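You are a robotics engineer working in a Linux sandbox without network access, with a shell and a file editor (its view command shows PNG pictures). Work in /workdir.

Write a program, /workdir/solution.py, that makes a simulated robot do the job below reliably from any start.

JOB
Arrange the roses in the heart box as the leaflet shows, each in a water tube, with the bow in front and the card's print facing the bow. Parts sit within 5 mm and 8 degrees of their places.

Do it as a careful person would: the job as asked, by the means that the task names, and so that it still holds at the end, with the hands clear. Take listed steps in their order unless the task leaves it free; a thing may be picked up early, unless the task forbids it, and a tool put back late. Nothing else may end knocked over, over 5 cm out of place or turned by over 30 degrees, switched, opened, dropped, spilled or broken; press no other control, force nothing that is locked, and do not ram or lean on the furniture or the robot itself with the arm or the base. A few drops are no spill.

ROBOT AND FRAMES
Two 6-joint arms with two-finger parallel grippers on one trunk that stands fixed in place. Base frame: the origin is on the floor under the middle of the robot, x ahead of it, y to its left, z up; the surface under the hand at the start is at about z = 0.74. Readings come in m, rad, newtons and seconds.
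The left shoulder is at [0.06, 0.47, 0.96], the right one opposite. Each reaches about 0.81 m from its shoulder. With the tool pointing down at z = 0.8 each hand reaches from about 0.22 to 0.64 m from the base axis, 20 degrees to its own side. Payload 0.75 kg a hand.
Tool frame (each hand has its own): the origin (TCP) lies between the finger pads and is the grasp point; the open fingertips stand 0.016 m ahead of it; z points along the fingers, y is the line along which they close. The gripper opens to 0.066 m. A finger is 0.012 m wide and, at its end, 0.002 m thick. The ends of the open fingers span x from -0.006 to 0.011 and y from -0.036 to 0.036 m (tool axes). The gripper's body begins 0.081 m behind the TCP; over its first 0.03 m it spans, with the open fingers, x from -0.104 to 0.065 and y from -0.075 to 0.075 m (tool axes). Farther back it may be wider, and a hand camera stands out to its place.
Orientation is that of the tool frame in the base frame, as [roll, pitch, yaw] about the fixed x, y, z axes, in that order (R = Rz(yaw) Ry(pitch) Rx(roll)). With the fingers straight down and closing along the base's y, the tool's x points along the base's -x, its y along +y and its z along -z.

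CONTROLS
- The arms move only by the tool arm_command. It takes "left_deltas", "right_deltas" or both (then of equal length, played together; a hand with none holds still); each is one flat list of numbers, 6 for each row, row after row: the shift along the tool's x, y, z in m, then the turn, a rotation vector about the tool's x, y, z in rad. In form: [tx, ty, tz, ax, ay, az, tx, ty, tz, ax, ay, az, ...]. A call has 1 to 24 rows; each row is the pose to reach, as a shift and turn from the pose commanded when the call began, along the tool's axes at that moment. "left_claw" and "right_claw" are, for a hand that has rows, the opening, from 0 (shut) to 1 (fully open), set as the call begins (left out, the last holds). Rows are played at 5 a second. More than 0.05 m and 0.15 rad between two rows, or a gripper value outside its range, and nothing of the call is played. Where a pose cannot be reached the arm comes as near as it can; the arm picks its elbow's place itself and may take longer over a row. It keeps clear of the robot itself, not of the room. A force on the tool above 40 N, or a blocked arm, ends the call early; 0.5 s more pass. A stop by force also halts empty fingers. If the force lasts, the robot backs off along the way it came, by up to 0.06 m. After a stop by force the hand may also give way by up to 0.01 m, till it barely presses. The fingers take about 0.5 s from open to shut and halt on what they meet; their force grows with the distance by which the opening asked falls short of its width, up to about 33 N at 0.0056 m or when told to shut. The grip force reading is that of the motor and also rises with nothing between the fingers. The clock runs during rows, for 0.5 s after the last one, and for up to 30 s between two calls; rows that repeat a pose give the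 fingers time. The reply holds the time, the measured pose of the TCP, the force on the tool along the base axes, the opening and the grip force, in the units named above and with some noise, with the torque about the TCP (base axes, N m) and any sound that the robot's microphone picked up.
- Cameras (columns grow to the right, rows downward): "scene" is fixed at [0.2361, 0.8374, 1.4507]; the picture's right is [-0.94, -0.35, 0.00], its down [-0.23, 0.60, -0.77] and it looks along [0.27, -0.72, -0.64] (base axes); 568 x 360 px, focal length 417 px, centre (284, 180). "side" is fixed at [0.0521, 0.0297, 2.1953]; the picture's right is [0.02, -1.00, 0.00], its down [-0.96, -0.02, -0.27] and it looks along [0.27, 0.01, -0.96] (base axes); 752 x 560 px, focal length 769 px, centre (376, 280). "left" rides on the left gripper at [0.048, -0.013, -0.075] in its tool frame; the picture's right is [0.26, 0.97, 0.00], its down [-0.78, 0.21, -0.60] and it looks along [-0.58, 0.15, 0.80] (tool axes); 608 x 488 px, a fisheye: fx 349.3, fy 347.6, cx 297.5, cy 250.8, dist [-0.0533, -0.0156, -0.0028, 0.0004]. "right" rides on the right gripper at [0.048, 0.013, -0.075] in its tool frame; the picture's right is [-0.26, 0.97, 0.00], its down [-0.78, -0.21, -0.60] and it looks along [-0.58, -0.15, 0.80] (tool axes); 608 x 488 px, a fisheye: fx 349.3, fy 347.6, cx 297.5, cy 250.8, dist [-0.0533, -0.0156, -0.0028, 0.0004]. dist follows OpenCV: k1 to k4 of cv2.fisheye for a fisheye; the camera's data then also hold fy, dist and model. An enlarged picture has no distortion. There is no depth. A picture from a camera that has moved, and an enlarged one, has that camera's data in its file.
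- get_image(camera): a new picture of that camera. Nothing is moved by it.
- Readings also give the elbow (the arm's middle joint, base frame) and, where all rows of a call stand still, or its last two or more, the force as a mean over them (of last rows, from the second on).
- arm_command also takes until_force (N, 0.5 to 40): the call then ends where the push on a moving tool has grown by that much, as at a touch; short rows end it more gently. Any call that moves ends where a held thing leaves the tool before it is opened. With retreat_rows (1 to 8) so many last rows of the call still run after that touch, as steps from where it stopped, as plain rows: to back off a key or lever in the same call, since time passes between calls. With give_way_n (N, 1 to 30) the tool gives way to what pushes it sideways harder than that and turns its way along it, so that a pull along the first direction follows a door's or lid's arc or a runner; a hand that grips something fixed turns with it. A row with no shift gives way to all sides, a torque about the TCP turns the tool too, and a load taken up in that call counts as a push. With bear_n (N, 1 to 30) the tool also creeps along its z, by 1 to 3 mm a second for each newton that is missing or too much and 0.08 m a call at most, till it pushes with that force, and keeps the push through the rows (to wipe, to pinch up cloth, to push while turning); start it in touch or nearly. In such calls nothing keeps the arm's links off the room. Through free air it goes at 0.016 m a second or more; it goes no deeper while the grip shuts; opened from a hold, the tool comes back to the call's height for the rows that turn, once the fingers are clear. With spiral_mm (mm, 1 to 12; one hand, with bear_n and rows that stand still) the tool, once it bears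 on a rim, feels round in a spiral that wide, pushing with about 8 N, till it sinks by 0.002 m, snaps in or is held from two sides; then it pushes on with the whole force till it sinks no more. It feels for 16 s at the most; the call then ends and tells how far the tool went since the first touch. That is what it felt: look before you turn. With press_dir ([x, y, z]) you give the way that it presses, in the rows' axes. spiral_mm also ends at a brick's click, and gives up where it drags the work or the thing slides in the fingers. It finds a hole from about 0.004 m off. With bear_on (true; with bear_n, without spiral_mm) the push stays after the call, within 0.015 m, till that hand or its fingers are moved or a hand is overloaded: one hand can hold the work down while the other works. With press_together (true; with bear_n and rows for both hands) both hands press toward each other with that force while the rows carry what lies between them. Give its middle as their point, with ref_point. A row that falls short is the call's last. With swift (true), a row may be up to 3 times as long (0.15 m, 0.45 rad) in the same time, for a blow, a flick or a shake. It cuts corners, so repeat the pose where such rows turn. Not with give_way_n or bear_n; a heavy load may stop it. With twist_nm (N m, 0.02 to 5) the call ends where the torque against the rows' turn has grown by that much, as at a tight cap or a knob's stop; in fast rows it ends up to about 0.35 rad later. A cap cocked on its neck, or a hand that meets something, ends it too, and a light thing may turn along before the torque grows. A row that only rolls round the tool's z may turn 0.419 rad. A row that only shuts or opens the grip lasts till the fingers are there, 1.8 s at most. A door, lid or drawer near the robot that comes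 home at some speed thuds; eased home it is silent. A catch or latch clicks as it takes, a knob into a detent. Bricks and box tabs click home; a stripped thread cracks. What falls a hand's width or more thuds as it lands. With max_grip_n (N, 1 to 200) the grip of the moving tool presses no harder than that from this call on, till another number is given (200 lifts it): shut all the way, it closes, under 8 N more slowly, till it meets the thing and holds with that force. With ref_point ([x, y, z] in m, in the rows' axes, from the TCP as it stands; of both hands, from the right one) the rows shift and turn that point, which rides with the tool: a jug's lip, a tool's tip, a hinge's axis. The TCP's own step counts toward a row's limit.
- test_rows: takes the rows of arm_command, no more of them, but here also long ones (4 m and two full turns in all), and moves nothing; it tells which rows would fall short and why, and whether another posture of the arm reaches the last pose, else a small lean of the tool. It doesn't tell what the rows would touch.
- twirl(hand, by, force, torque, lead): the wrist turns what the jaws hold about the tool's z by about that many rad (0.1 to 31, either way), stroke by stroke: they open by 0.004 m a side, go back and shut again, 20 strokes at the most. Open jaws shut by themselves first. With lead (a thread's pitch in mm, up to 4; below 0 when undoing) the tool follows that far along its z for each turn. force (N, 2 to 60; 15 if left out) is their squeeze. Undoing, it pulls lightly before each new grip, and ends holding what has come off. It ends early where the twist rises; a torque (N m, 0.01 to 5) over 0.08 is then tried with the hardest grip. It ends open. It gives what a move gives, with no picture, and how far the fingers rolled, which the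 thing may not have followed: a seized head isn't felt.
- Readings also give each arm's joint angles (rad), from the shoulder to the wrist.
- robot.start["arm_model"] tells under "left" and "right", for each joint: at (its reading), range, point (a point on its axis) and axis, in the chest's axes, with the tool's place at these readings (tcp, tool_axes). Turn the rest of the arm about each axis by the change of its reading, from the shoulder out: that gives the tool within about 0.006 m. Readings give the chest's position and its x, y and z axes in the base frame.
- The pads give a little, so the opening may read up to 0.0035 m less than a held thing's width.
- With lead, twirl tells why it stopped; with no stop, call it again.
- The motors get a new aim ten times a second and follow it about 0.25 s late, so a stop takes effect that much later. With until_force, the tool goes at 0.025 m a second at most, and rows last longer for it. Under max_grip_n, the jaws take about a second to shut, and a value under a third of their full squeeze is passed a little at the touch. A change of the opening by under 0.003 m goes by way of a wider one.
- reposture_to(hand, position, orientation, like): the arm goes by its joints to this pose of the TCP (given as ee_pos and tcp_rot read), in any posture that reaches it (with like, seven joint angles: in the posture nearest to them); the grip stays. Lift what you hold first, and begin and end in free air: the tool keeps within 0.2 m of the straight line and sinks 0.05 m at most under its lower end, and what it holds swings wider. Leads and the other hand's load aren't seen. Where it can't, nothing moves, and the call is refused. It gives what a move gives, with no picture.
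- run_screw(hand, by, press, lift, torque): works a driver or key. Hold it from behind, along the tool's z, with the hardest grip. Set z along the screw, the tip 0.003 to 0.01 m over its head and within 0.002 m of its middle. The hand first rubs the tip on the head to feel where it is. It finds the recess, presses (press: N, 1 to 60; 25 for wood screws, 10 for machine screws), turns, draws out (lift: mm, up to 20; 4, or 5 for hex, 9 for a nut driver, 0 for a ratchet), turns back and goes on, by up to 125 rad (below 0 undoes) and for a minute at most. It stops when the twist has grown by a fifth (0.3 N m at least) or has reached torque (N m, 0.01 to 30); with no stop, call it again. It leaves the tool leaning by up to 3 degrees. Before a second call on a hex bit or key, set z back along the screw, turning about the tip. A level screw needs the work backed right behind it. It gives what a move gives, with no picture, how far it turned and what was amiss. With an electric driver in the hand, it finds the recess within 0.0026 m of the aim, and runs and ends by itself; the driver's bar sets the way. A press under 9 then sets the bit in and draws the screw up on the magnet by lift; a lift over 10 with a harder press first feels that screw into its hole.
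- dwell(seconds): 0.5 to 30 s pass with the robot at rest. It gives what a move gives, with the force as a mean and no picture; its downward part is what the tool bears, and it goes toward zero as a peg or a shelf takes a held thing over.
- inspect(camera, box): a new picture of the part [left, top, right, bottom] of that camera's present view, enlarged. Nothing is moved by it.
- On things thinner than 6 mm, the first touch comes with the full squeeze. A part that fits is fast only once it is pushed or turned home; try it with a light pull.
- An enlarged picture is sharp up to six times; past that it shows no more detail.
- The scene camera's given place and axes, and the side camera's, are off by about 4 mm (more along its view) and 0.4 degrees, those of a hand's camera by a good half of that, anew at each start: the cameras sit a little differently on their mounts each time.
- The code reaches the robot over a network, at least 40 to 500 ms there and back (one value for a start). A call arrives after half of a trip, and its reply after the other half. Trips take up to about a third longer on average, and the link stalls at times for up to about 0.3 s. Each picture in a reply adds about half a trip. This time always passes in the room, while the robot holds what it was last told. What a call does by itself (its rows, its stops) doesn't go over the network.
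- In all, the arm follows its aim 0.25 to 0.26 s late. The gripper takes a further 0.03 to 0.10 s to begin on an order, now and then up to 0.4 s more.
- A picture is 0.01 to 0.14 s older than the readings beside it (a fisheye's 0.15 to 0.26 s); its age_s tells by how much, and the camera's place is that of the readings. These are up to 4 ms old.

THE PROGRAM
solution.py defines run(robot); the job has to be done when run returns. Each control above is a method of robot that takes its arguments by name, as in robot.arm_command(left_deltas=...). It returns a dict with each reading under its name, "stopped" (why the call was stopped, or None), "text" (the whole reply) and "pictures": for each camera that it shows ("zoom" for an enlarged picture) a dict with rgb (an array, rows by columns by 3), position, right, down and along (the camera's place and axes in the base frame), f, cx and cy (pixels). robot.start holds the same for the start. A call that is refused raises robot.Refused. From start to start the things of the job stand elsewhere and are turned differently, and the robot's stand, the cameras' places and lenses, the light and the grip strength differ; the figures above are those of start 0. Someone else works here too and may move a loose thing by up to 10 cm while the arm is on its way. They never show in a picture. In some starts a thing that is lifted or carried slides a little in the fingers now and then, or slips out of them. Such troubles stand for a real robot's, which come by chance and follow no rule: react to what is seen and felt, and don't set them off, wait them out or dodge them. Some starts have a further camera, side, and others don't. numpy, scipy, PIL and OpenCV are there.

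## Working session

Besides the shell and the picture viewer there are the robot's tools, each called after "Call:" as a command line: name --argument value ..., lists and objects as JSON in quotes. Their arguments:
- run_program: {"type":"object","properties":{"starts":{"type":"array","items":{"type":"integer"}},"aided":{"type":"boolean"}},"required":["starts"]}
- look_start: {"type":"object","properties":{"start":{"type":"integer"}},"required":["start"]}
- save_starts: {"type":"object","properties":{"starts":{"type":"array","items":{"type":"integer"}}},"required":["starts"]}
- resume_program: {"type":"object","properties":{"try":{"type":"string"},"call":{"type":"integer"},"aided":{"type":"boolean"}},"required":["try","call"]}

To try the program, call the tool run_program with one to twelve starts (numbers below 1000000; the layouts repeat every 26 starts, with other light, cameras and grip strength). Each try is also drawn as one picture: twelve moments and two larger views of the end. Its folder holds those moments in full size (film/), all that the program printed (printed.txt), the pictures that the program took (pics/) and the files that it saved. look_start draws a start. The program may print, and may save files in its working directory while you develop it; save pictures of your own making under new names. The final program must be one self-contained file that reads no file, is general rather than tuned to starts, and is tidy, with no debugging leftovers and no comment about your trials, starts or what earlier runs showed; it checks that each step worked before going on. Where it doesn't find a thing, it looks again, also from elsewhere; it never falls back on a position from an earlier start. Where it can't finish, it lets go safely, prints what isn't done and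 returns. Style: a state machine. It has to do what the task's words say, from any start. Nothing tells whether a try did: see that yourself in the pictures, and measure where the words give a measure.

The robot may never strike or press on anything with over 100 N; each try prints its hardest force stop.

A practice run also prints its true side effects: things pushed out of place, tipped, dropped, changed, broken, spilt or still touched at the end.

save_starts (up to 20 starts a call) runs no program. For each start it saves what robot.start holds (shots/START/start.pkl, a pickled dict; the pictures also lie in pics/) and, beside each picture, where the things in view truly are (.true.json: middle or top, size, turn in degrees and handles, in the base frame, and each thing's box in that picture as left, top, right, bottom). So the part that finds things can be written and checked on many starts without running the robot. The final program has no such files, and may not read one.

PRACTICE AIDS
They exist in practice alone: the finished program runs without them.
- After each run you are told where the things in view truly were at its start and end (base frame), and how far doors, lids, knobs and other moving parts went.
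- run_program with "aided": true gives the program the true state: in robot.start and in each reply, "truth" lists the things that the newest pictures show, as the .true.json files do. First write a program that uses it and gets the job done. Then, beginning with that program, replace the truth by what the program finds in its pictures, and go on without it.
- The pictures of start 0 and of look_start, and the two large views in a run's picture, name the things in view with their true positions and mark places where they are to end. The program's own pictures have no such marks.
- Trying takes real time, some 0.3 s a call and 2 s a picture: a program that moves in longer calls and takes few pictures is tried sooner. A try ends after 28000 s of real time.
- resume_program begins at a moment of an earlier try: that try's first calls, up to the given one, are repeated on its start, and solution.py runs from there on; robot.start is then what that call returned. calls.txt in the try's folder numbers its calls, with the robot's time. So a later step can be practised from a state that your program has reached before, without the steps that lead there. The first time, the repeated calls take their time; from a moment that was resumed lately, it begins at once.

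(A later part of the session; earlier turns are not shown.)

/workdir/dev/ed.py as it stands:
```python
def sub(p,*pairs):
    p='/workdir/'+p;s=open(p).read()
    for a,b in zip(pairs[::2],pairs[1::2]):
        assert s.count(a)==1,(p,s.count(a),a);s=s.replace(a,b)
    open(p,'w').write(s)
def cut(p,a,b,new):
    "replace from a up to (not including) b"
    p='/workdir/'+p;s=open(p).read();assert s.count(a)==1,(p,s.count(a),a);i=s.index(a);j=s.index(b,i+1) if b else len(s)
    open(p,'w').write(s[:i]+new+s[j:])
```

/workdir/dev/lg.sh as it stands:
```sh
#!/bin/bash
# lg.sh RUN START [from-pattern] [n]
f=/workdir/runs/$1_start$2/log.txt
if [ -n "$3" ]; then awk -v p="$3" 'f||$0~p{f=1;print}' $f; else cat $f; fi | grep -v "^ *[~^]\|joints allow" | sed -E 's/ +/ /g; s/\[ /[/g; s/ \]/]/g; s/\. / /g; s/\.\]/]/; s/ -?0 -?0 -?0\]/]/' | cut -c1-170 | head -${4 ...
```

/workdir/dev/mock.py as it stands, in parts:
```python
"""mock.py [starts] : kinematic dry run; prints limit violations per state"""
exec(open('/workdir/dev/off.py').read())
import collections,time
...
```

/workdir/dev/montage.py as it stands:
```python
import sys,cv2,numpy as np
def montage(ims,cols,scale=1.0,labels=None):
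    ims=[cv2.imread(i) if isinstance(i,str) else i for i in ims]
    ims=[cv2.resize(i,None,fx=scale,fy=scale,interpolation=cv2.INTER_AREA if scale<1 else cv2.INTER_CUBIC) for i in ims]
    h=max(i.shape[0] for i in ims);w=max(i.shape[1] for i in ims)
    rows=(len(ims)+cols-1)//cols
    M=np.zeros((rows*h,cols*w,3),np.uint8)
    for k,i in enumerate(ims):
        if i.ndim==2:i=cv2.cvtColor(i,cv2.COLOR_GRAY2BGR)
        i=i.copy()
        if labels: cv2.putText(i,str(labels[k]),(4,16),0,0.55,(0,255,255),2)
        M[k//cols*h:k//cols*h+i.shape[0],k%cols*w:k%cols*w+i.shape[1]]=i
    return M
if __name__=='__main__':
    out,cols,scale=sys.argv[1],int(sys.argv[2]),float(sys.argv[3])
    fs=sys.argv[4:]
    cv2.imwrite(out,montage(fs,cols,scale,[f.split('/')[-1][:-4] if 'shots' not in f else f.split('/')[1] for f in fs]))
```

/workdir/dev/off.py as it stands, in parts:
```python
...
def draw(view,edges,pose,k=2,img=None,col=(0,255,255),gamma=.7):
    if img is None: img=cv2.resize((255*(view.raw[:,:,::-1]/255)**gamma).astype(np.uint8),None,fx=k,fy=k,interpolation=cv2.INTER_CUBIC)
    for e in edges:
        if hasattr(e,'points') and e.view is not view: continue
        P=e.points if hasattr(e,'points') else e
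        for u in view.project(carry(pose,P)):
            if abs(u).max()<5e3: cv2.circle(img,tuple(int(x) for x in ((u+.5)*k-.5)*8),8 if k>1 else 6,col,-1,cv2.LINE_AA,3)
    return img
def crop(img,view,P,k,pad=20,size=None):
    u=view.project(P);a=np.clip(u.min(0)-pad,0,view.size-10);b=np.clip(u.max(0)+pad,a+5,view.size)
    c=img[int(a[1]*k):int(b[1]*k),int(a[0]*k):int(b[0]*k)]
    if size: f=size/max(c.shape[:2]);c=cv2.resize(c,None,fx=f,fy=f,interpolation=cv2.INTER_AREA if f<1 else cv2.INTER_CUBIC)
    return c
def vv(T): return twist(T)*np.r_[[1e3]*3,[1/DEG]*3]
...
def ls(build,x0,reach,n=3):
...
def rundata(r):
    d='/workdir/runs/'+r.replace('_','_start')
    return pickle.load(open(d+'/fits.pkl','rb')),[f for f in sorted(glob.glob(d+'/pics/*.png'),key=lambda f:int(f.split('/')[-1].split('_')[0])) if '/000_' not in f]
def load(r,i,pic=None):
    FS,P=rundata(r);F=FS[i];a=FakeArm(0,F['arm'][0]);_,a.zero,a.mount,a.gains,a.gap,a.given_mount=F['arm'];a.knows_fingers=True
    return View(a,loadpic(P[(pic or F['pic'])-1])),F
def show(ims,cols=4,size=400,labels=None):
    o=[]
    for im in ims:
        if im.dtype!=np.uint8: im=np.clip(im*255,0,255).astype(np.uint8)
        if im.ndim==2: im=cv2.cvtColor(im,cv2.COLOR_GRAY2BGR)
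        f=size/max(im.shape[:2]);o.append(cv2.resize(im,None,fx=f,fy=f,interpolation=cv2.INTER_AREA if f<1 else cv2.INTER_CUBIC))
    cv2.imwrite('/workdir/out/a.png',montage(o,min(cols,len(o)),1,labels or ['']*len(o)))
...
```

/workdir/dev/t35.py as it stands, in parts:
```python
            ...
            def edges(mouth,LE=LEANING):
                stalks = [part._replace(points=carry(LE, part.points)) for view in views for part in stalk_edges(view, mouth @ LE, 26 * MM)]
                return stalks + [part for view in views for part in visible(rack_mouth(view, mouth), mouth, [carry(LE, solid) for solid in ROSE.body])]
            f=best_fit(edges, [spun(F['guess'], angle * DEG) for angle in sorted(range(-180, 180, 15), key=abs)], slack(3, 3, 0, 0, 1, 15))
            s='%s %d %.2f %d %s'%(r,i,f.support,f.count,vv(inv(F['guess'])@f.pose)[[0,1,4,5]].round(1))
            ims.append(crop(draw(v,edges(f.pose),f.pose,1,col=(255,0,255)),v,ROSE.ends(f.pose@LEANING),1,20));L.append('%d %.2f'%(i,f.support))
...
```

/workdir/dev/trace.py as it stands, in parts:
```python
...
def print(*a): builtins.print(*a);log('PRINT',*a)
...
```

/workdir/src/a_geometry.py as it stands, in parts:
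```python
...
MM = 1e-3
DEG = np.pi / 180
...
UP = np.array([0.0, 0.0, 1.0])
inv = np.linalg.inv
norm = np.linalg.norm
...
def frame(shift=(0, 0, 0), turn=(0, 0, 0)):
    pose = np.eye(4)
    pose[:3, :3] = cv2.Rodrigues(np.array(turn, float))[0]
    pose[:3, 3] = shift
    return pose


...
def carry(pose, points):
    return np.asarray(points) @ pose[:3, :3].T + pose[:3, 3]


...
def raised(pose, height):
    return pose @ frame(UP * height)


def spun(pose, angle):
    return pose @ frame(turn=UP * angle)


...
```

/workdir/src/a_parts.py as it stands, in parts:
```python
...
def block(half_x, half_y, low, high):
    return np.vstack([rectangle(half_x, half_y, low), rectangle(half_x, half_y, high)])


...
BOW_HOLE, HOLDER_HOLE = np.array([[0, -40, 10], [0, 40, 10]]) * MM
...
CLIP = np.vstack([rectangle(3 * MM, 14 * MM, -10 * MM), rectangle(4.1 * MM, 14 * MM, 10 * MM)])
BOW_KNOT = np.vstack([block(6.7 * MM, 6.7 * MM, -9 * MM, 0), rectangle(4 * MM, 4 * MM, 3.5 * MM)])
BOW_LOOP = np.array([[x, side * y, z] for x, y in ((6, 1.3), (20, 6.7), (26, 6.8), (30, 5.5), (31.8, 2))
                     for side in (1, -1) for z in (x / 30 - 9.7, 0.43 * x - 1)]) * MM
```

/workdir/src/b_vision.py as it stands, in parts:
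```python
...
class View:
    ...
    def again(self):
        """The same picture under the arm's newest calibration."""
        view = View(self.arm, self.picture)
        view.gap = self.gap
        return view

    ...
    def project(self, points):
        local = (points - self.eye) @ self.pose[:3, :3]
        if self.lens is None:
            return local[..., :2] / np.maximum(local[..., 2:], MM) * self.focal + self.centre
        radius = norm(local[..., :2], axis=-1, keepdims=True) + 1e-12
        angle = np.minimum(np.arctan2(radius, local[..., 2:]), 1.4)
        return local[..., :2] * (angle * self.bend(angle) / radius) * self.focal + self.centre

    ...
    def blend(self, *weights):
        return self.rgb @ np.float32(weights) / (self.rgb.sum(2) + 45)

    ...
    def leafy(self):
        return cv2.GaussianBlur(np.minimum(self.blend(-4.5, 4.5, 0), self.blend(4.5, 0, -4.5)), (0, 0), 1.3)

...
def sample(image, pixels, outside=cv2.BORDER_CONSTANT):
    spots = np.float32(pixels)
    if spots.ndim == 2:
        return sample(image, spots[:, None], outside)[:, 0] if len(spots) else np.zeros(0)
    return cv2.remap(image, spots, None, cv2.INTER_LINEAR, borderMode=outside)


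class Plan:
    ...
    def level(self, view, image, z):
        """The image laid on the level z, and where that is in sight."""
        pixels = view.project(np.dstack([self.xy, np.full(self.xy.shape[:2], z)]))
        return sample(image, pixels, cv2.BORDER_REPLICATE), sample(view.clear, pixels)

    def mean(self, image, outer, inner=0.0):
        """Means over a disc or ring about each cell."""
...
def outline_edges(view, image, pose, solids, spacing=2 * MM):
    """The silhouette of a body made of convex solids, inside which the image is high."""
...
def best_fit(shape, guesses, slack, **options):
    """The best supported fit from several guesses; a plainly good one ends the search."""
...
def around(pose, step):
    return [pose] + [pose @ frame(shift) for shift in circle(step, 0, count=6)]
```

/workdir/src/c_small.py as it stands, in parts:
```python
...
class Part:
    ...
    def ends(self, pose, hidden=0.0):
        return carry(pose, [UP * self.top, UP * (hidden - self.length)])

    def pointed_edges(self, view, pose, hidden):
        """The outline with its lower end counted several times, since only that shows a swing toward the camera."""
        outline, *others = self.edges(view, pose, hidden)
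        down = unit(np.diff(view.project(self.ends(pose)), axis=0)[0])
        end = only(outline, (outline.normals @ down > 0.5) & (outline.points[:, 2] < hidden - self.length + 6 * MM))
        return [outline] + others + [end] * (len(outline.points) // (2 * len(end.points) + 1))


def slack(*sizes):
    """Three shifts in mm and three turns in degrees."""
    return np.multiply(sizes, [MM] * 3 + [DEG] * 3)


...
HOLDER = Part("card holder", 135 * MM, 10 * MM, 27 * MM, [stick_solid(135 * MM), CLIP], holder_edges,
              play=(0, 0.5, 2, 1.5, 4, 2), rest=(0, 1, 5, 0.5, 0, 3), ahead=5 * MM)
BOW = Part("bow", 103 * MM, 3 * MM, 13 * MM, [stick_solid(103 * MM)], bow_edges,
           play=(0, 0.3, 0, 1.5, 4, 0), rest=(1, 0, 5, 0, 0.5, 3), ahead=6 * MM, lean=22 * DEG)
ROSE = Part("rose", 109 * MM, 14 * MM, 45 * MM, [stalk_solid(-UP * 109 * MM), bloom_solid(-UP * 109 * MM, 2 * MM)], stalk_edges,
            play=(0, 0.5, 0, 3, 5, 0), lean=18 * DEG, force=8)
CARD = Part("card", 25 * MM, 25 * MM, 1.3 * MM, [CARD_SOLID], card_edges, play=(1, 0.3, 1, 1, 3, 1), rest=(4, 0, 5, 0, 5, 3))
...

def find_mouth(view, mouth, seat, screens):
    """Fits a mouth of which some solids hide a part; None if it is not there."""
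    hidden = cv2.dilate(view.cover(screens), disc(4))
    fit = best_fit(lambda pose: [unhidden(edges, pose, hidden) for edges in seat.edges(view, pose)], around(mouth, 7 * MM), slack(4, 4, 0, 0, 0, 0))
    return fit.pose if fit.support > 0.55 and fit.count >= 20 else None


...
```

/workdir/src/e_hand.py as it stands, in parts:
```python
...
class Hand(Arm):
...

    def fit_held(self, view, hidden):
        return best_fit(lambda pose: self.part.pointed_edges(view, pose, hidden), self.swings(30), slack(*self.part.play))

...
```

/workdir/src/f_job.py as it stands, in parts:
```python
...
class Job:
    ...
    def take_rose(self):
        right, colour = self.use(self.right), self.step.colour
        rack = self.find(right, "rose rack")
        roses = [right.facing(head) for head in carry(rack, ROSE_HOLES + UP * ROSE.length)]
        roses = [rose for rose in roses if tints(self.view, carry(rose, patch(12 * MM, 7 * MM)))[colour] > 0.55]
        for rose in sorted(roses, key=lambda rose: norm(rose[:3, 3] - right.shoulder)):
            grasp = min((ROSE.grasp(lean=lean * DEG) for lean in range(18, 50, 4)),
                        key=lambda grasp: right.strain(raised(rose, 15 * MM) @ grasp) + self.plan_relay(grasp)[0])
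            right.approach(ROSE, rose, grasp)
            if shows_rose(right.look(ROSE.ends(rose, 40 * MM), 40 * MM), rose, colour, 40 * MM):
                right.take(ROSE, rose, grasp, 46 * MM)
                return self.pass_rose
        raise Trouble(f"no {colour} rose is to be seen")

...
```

View /workdir/out/a.png

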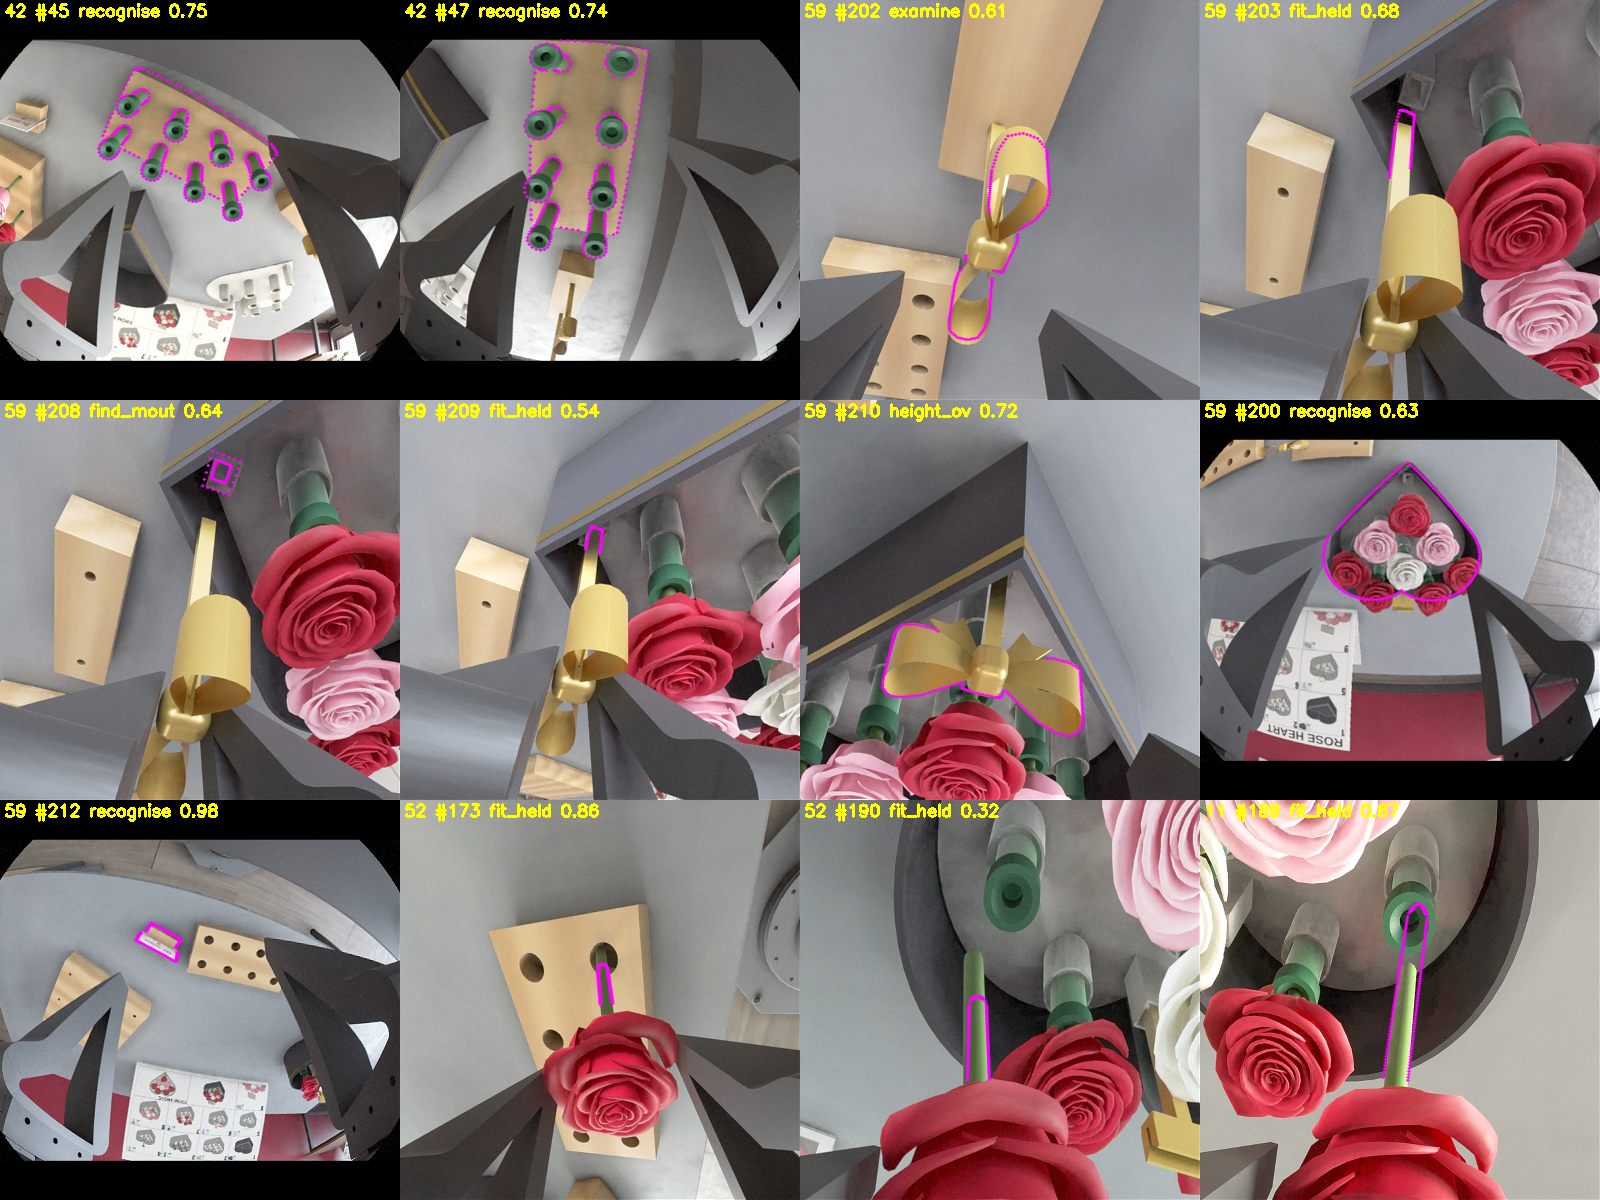

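```bash
cd /workdir; cat > dev/t33.py <<'E'
exec(open('/workdir/dev/off.py').read())
ims=[];L=[];R={};C=[]
for d in sorted(sum((glob.glob(f'runs/{a}_*/fits.pkl') for a in sys.argv[1:]),[])):
    r=d.split('/')[1].replace('start','');FS,_=rundata(r)
    for i,F in enumerate(FS[:-1]):
        if F['who']=='fit_held' and (FS[i+1]['who'] in('sight','find_mouth') and FS[i+1]['pic']==F['pic'] or FS[i+1]['state']=='recover' and F['support']<.5) and F['arm'][4]>.035:
            if F['state']=='pass_rose' and i%3: continue
            v,F=load(r,i);g=[F['guess']@frame(turn=(0,a*DEG,0)) for a in sorted(range(-30,31,3),key=abs)]
            f=best_fit(lambda p:ROSE.pointed_edges(v,p,0),g,slack(*ROSE.play));R.setdefault(F['state'],[]).append(round(float(f.support),2))
            c=sample(v.rgb,v.project(carry(f.pose,np.outer(np.arange(-105,-80),UP*MM)))).mean(0);C.append(np.r_[c/c.sum(),c.sum()])
            ims.append((f.support,crop(draw(v,ROSE.edges(v,f.pose,0),f.pose,1,col=(255,0,255)),v,ROSE.ends(f.pose)[1:],1,90),crop(v.leafy+.7,v,ROSE.ends(f.pose)[1:],1,90),'%s %d %.2f'%(r[4:],i,f.support)))
for k,x in R.items(): print(k,len(x),np.percentile(x,[0,5,25,50,75]))
print(np.percentile(C,[2,10,50,90,98],axis=0)*[100,100,100,1]);ims.sort(key=lambda x:x[0]);ims=ims[:9]
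show([x[1] for x in ims]+[x[2] for x in ims],9,170,[x[3] for x in ims]*2)
E
python3 - <<'E'
exec(open('dev/ed.py').read())
sub('src/b_vision.py','''        return cv2.GaussianBlur(np.minimum(self.blend(-4.5, 4.5, 0), self.blend(4.5, 0, -4.5)), (0, 0), 1.3)''','''        """Nearness to the yellowish green of a stalk; above 0 on it."""
        rgb = cv2.GaussianBlur(self.rgb, (0, 0), 1.3) + 6
        return 0.3 - 3.5 * norm(rgb / rgb.sum(2, keepdims=True) - np.float32([0.36, 0.43, 0.21]), axis=2)''')
E
python3 dev/t33.py 016 017
```

```text
set_part 43 [0.32 0.35 0.69 0.8  0.93]
pass_rose 35 [0.61 0.62 0.84 0.94 0.95]
[[ 32.75  16.78  19.57 151.63]
 [ 33.    40.75  21.98 173.44]
 [ 33.73  41.88  23.69 215.13]
 [ 36.44  43.22  24.94 310.81]
 [ 60.63  43.8   25.45 343.07]]
```

View /workdir/out/a.png

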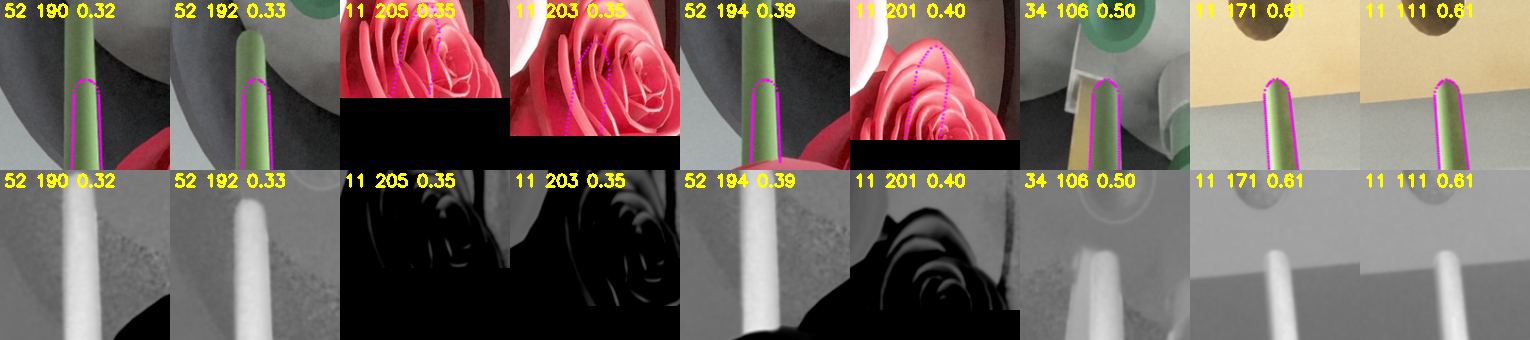

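```bash
cd /workdir; python3 - <<'E'
exec(open('dev/ed.py').read())
sub('src/b_vision.py','''return 0.3 - 3.5 * norm(rgb / rgb.sum(2, keepdims=True) - np.float32([0.36, 0.43, 0.21]), axis=2)''','''return np.clip(0.45 - 5 * norm(rgb / rgb.sum(2, keepdims=True) - np.float32([0.335, 0.435, 0.23]), axis=2), -0.15, 0.3)''')
sub('src/c_small.py','play=(0, 0.5, 0, 3, 5, 0), lean=18','play=(0, 1.5, 0, 4, 5, 0), lean=18')
sub('dev/t33.py',"frame(turn=(0,a*DEG,0)) for a in","frame(turn=(b*DEG,a*DEG,0)) for b in (0,-4,4,-8,8) for a in","v,ROSE.ends(f.pose)[1:],1,90),crop(v.leafy+.7,v,ROSE.ends(f.pose)[1:],1,90)","v,ROSE.ends(f.pose)[1:],1,190),crop(2*v.leafy+.3,v,ROSE.ends(f.pose)[1:],1,190)")
E
time python3 dev/t33.py 016 017
```

```text
set_part 43 [0.55 0.64 0.8  0.9  0.95]
pass_rose 35 [0.68 0.7  0.93 1.   1.  ]
[[ 32.77  40.63  20.49 152.85]
 [ 33.05  41.03  22.12 172.85]
 [ 33.9   41.89  23.72 208.25]
 [ 36.35  43.23  24.96 305.42]
 [ 37.84  43.62  25.44 352.28]]
real	0m42.257s
user	0m41.602s
sys	0m0.695s
```

View /workdir/out/a.png

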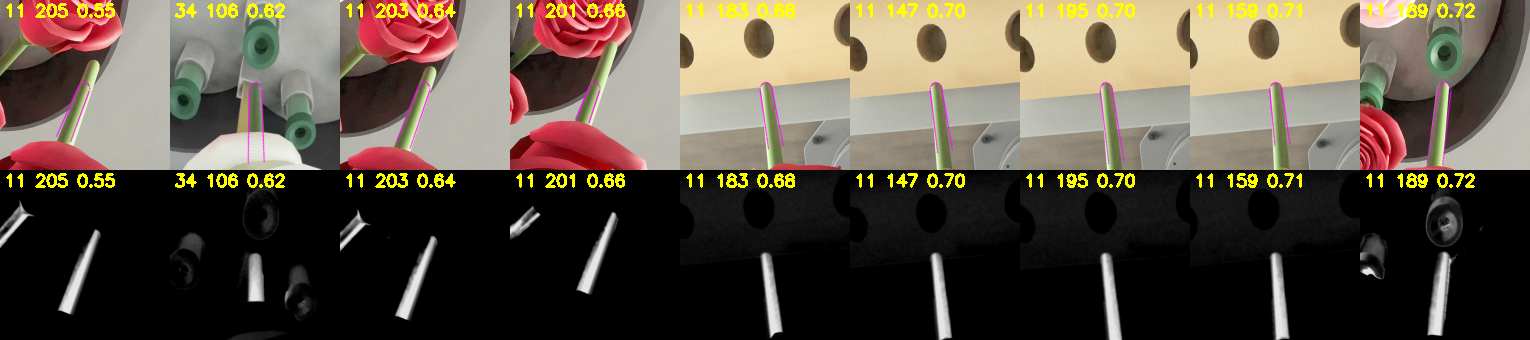

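```bash
cd /workdir; sed -i 's/for b in (0,-4,4,-8,8)/for b in (0,-4,4,-8,8,-12,12,-16,16)/; s/^for k,x in R.items.*/&;print(np.round(T))/; s/R={};C=\[\]/&;T=[]/; s/^            c=sample/            F["state"]=="set_part" and T.append(vv(inv(F["guess"])@f.pose)[3])\n&/' dev/t33.py; python3 dev/t33.py 017 | head -3; dev/lg.sh 017 59 "STATE find_card" 40 | cut -c1-90 | tail -n +11 | head -12; python3 - <<'E'
exec(open('/workdir/dev/off.py').read())
ims=[]
for i in (199,202,210):
    v,F=load('017_59',i);f=best_fit(lambda p:BOW.edges(v,p,.03),[raised(g,z*MM) for z in (0,5,10) for g in around(F['guess'],.004)],slack(4,4,8,2,2,4));print(i,f.support,vv(inv(F['guess'])@f.pose))
    ims.append(crop(draw(v,BOW.edges(v,f.pose,.03)+BOW.edges(v,f.pose,0),f.pose,2,col=(255,0,255)),v,carry(f.pose,block(.04,.01,-.08,.01)),2))
v,F=load('017_59',208);ims+=[v.yellow*1.5+.2,v.gold]
show([cv2.imread('out/a.png')[:,:340]]+ims,3,450)
E
```

```text
pass_rose 19 [0.68 0.7  0.74 0.98 1.  ]
[ 0.  1. -0.  0.  0.  1.  1. 13. 14. 13.  0.  0. -0.  1. -0. -0. -0.  2. -1. -6. -7. -7. -1. -1. -0. -2.  0.  0. -1. -0. -0.  0.]
set_part 32 [0.68 0.72 0.8  0.89 0.94]
 TROUBLE the card block is not to be seen
STATE recover the card t=988 call 637 cpu 60
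 fit#220 recognise box sup 0.61 n 151 [4.7 0.8 -4.8 0 0 -2.1]
 fit#221 recognise box sup 0.52 n 138 [-0.5 -2.3 0.3 0 0 -1.7]
 fit#222 recognise box sup 0.46 n 150 [4.5 2.3 -0.9 3.8 1.1 -4.8]
 TROUBLE the box is not to be seen
STATE recover the card t=1023 call 668 cpu 63
 fit#223 recognise box sup 0.61 n 151 [7.2 1.2 -4.6 0 0 2.1]
 fit#224 recognise box sup 0.47 n 138 [-0.5 -0.7 0.2 0 0 -2.4]
 TROUBLE the box is not to be seen
STATE recover the card t=1055 call 698 cpu 65
 fit#225 recognise box sup 0.62 n 151 [7.3 1.2 -4.9 0 0 -1.9]
199 0.81864905 [-2.82  1.7   9.59 -2.29  4.66  2.1 ]
202 0.82340807 [-0.39  2.03  7.21 -2.54  2.57  1.5 ]
210 0.8431576 [ 0.19  1.14  6.04 -3.65  0.26 -1.63]
```

View /workdir/out/a.png

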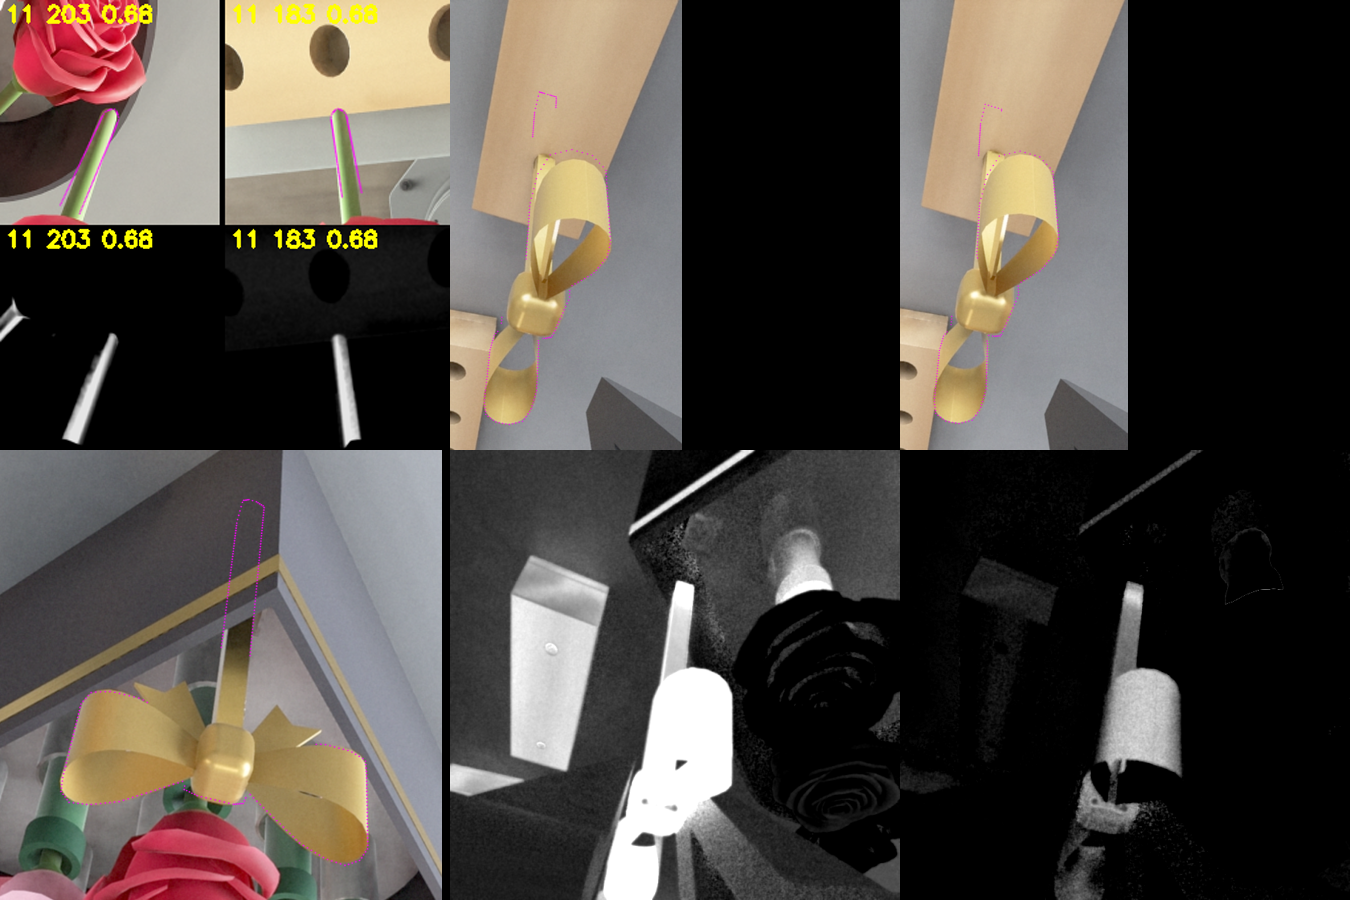

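```bash
cd /workdir; cat >> dev/off.py <<'E'
def loadcal(r,i,pic=None):
    "with the run's final calibration"
    v,F=load(r,i,pic);A=[G['arm'] for G in rundata(r)[0] if G['arm'][0]==F['arm'][0]][-1];v.arm.zero=A[1];return v.again(),F
def runs(*names): return [d.split('/')[-2].replace('start','') for a in names for d in sorted(glob.glob(f'/workdir/runs/{a}_*/fits.pkl'))]
E
python3 - <<'E'
exec(open('/workdir/dev/off.py').read())
for r in runs('017'):
    FS,_=rundata(r);I=[i for i,F in enumerate(FS) if F['who']=='recognise pick block' and F['support']>.8 and F['state']!='take_bow'];P=level(FS[I[-1]]['pose'])
    J=[i for i,F in enumerate(FS[:I[-1]]) if F['who'].startswith('recognise') and F['arm'][0]=='left'];V=list({FS[i]['pic']:i for i in J+I}.values());V=[loadcal(r,i)[0] for i in V];s=r
    for sol,g in (([BOW_KNOT,BOW_LOOP,BOW_LOOP*[-1,1,1]],spun(P@frame(BOW_HOLE+UP*(BOW.length+.004)),-90*DEG)),([CLIP],P@frame(HOLDER_HOLE+UP*HOLDER.length))):
        W=[v for v in V if sample(v.clear,v.project(g[None,:3,3]))[0]>.9 and norm(v.eye-g[:3,3])<.3]
        x=ls(lambda x:[(e._replace(points=e.points*(1+x[3]/100)),g@frame(x[:3]*MM)) for e in [outline_edges(v,v.yellow,g,sol,MM) for v in W]],np.zeros(4),.005);s+=' n%d %s'%(len(W),x.round(1))
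    print(s)
r='017_59';FS,P=rundata(r)
for i in range(211,220): print(i,FS[i]['pic'],FS[i]['pose'][:3,3].round(3),end=';')
p=FS[213]['pic'];show([load(r,212,k)[0].raw[:,:,::-1] for k in (FS[211]['pic'],FS[211]['pic']+1,p,p+1)],4,380)
E
```

```text
017_11 n8 [-0.1  0.2 -1.6  1.9] n7 [ 1.  -1.  -1.6 -3.7]
017_34 n6 [ 0.   0.1  0.1 -1.4] n4 [-0.4 -2.3  1.8 -4.4]
017_37 n6 [-1.3 -0.2  0.5 -3. ] n4 [ 0.4 -1.1 -0.  -3.7]
017_42 n5 [-0.7  0.9  0.1 -1. ] n5 [ 1.5 -1.3 -0.8 -1.7]
017_52 n5 [-0.6 -1.   0.6 -2.9] n6 [-0.6 -1.5  0.2 -5.6]
017_54 n6 [-0.   0.6  0.8 -0.2] n6 [ 0.7 -1.8  0.8 -2.9]
017_59 n5 [-0.6  0.1  0.3 -1.2] n6 [ 0.8 -2.3 -1.1 -2.2]
017_64 n5 [-0.2 -0.8  0.3 -0.2] n5 [ 0.2 -1.5 -1.5 -3.3]
211 185 [ 0.34 -0.14  0.78];212 187 [ 0.35 -0.13  0.74];213 187 [ 0.35 -0.13  0.74];214 189 [ 0.35 -0.13  0.75];215 189 [ 0.35 -0.13  0.76];216 192 [ 0.35 -0.13  0.74];217 192 [ 0.35 -0.13  0.74];218 197 [ 0.34 -0.14  0.78];219 197 [ 0.35 -0.13  0.74];
```

View /workdir/out/a.png

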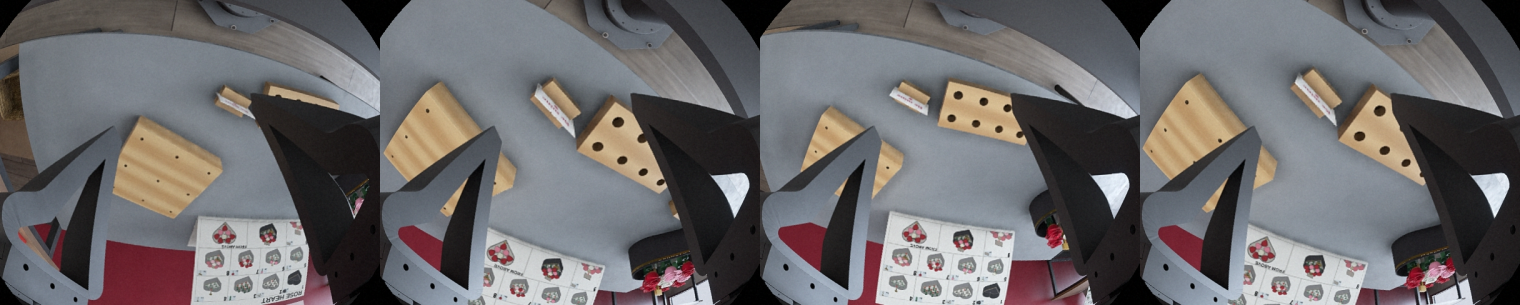

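```bash
cd /workdir; ls; wc -l src/*.py
```

```text
__pycache__
dev
out
pics
runs
shots
solution.py
src
start0
   86 src/a_geometry.py
   75 src/a_parts.py
  151 src/b_arm.py
  306 src/b_vision.py
  131 src/c_find.py
  161 src/c_small.py
   40 src/d_calibrate.py
  185 src/e_hand.py
  412 src/f_job.py
 1547 total
```

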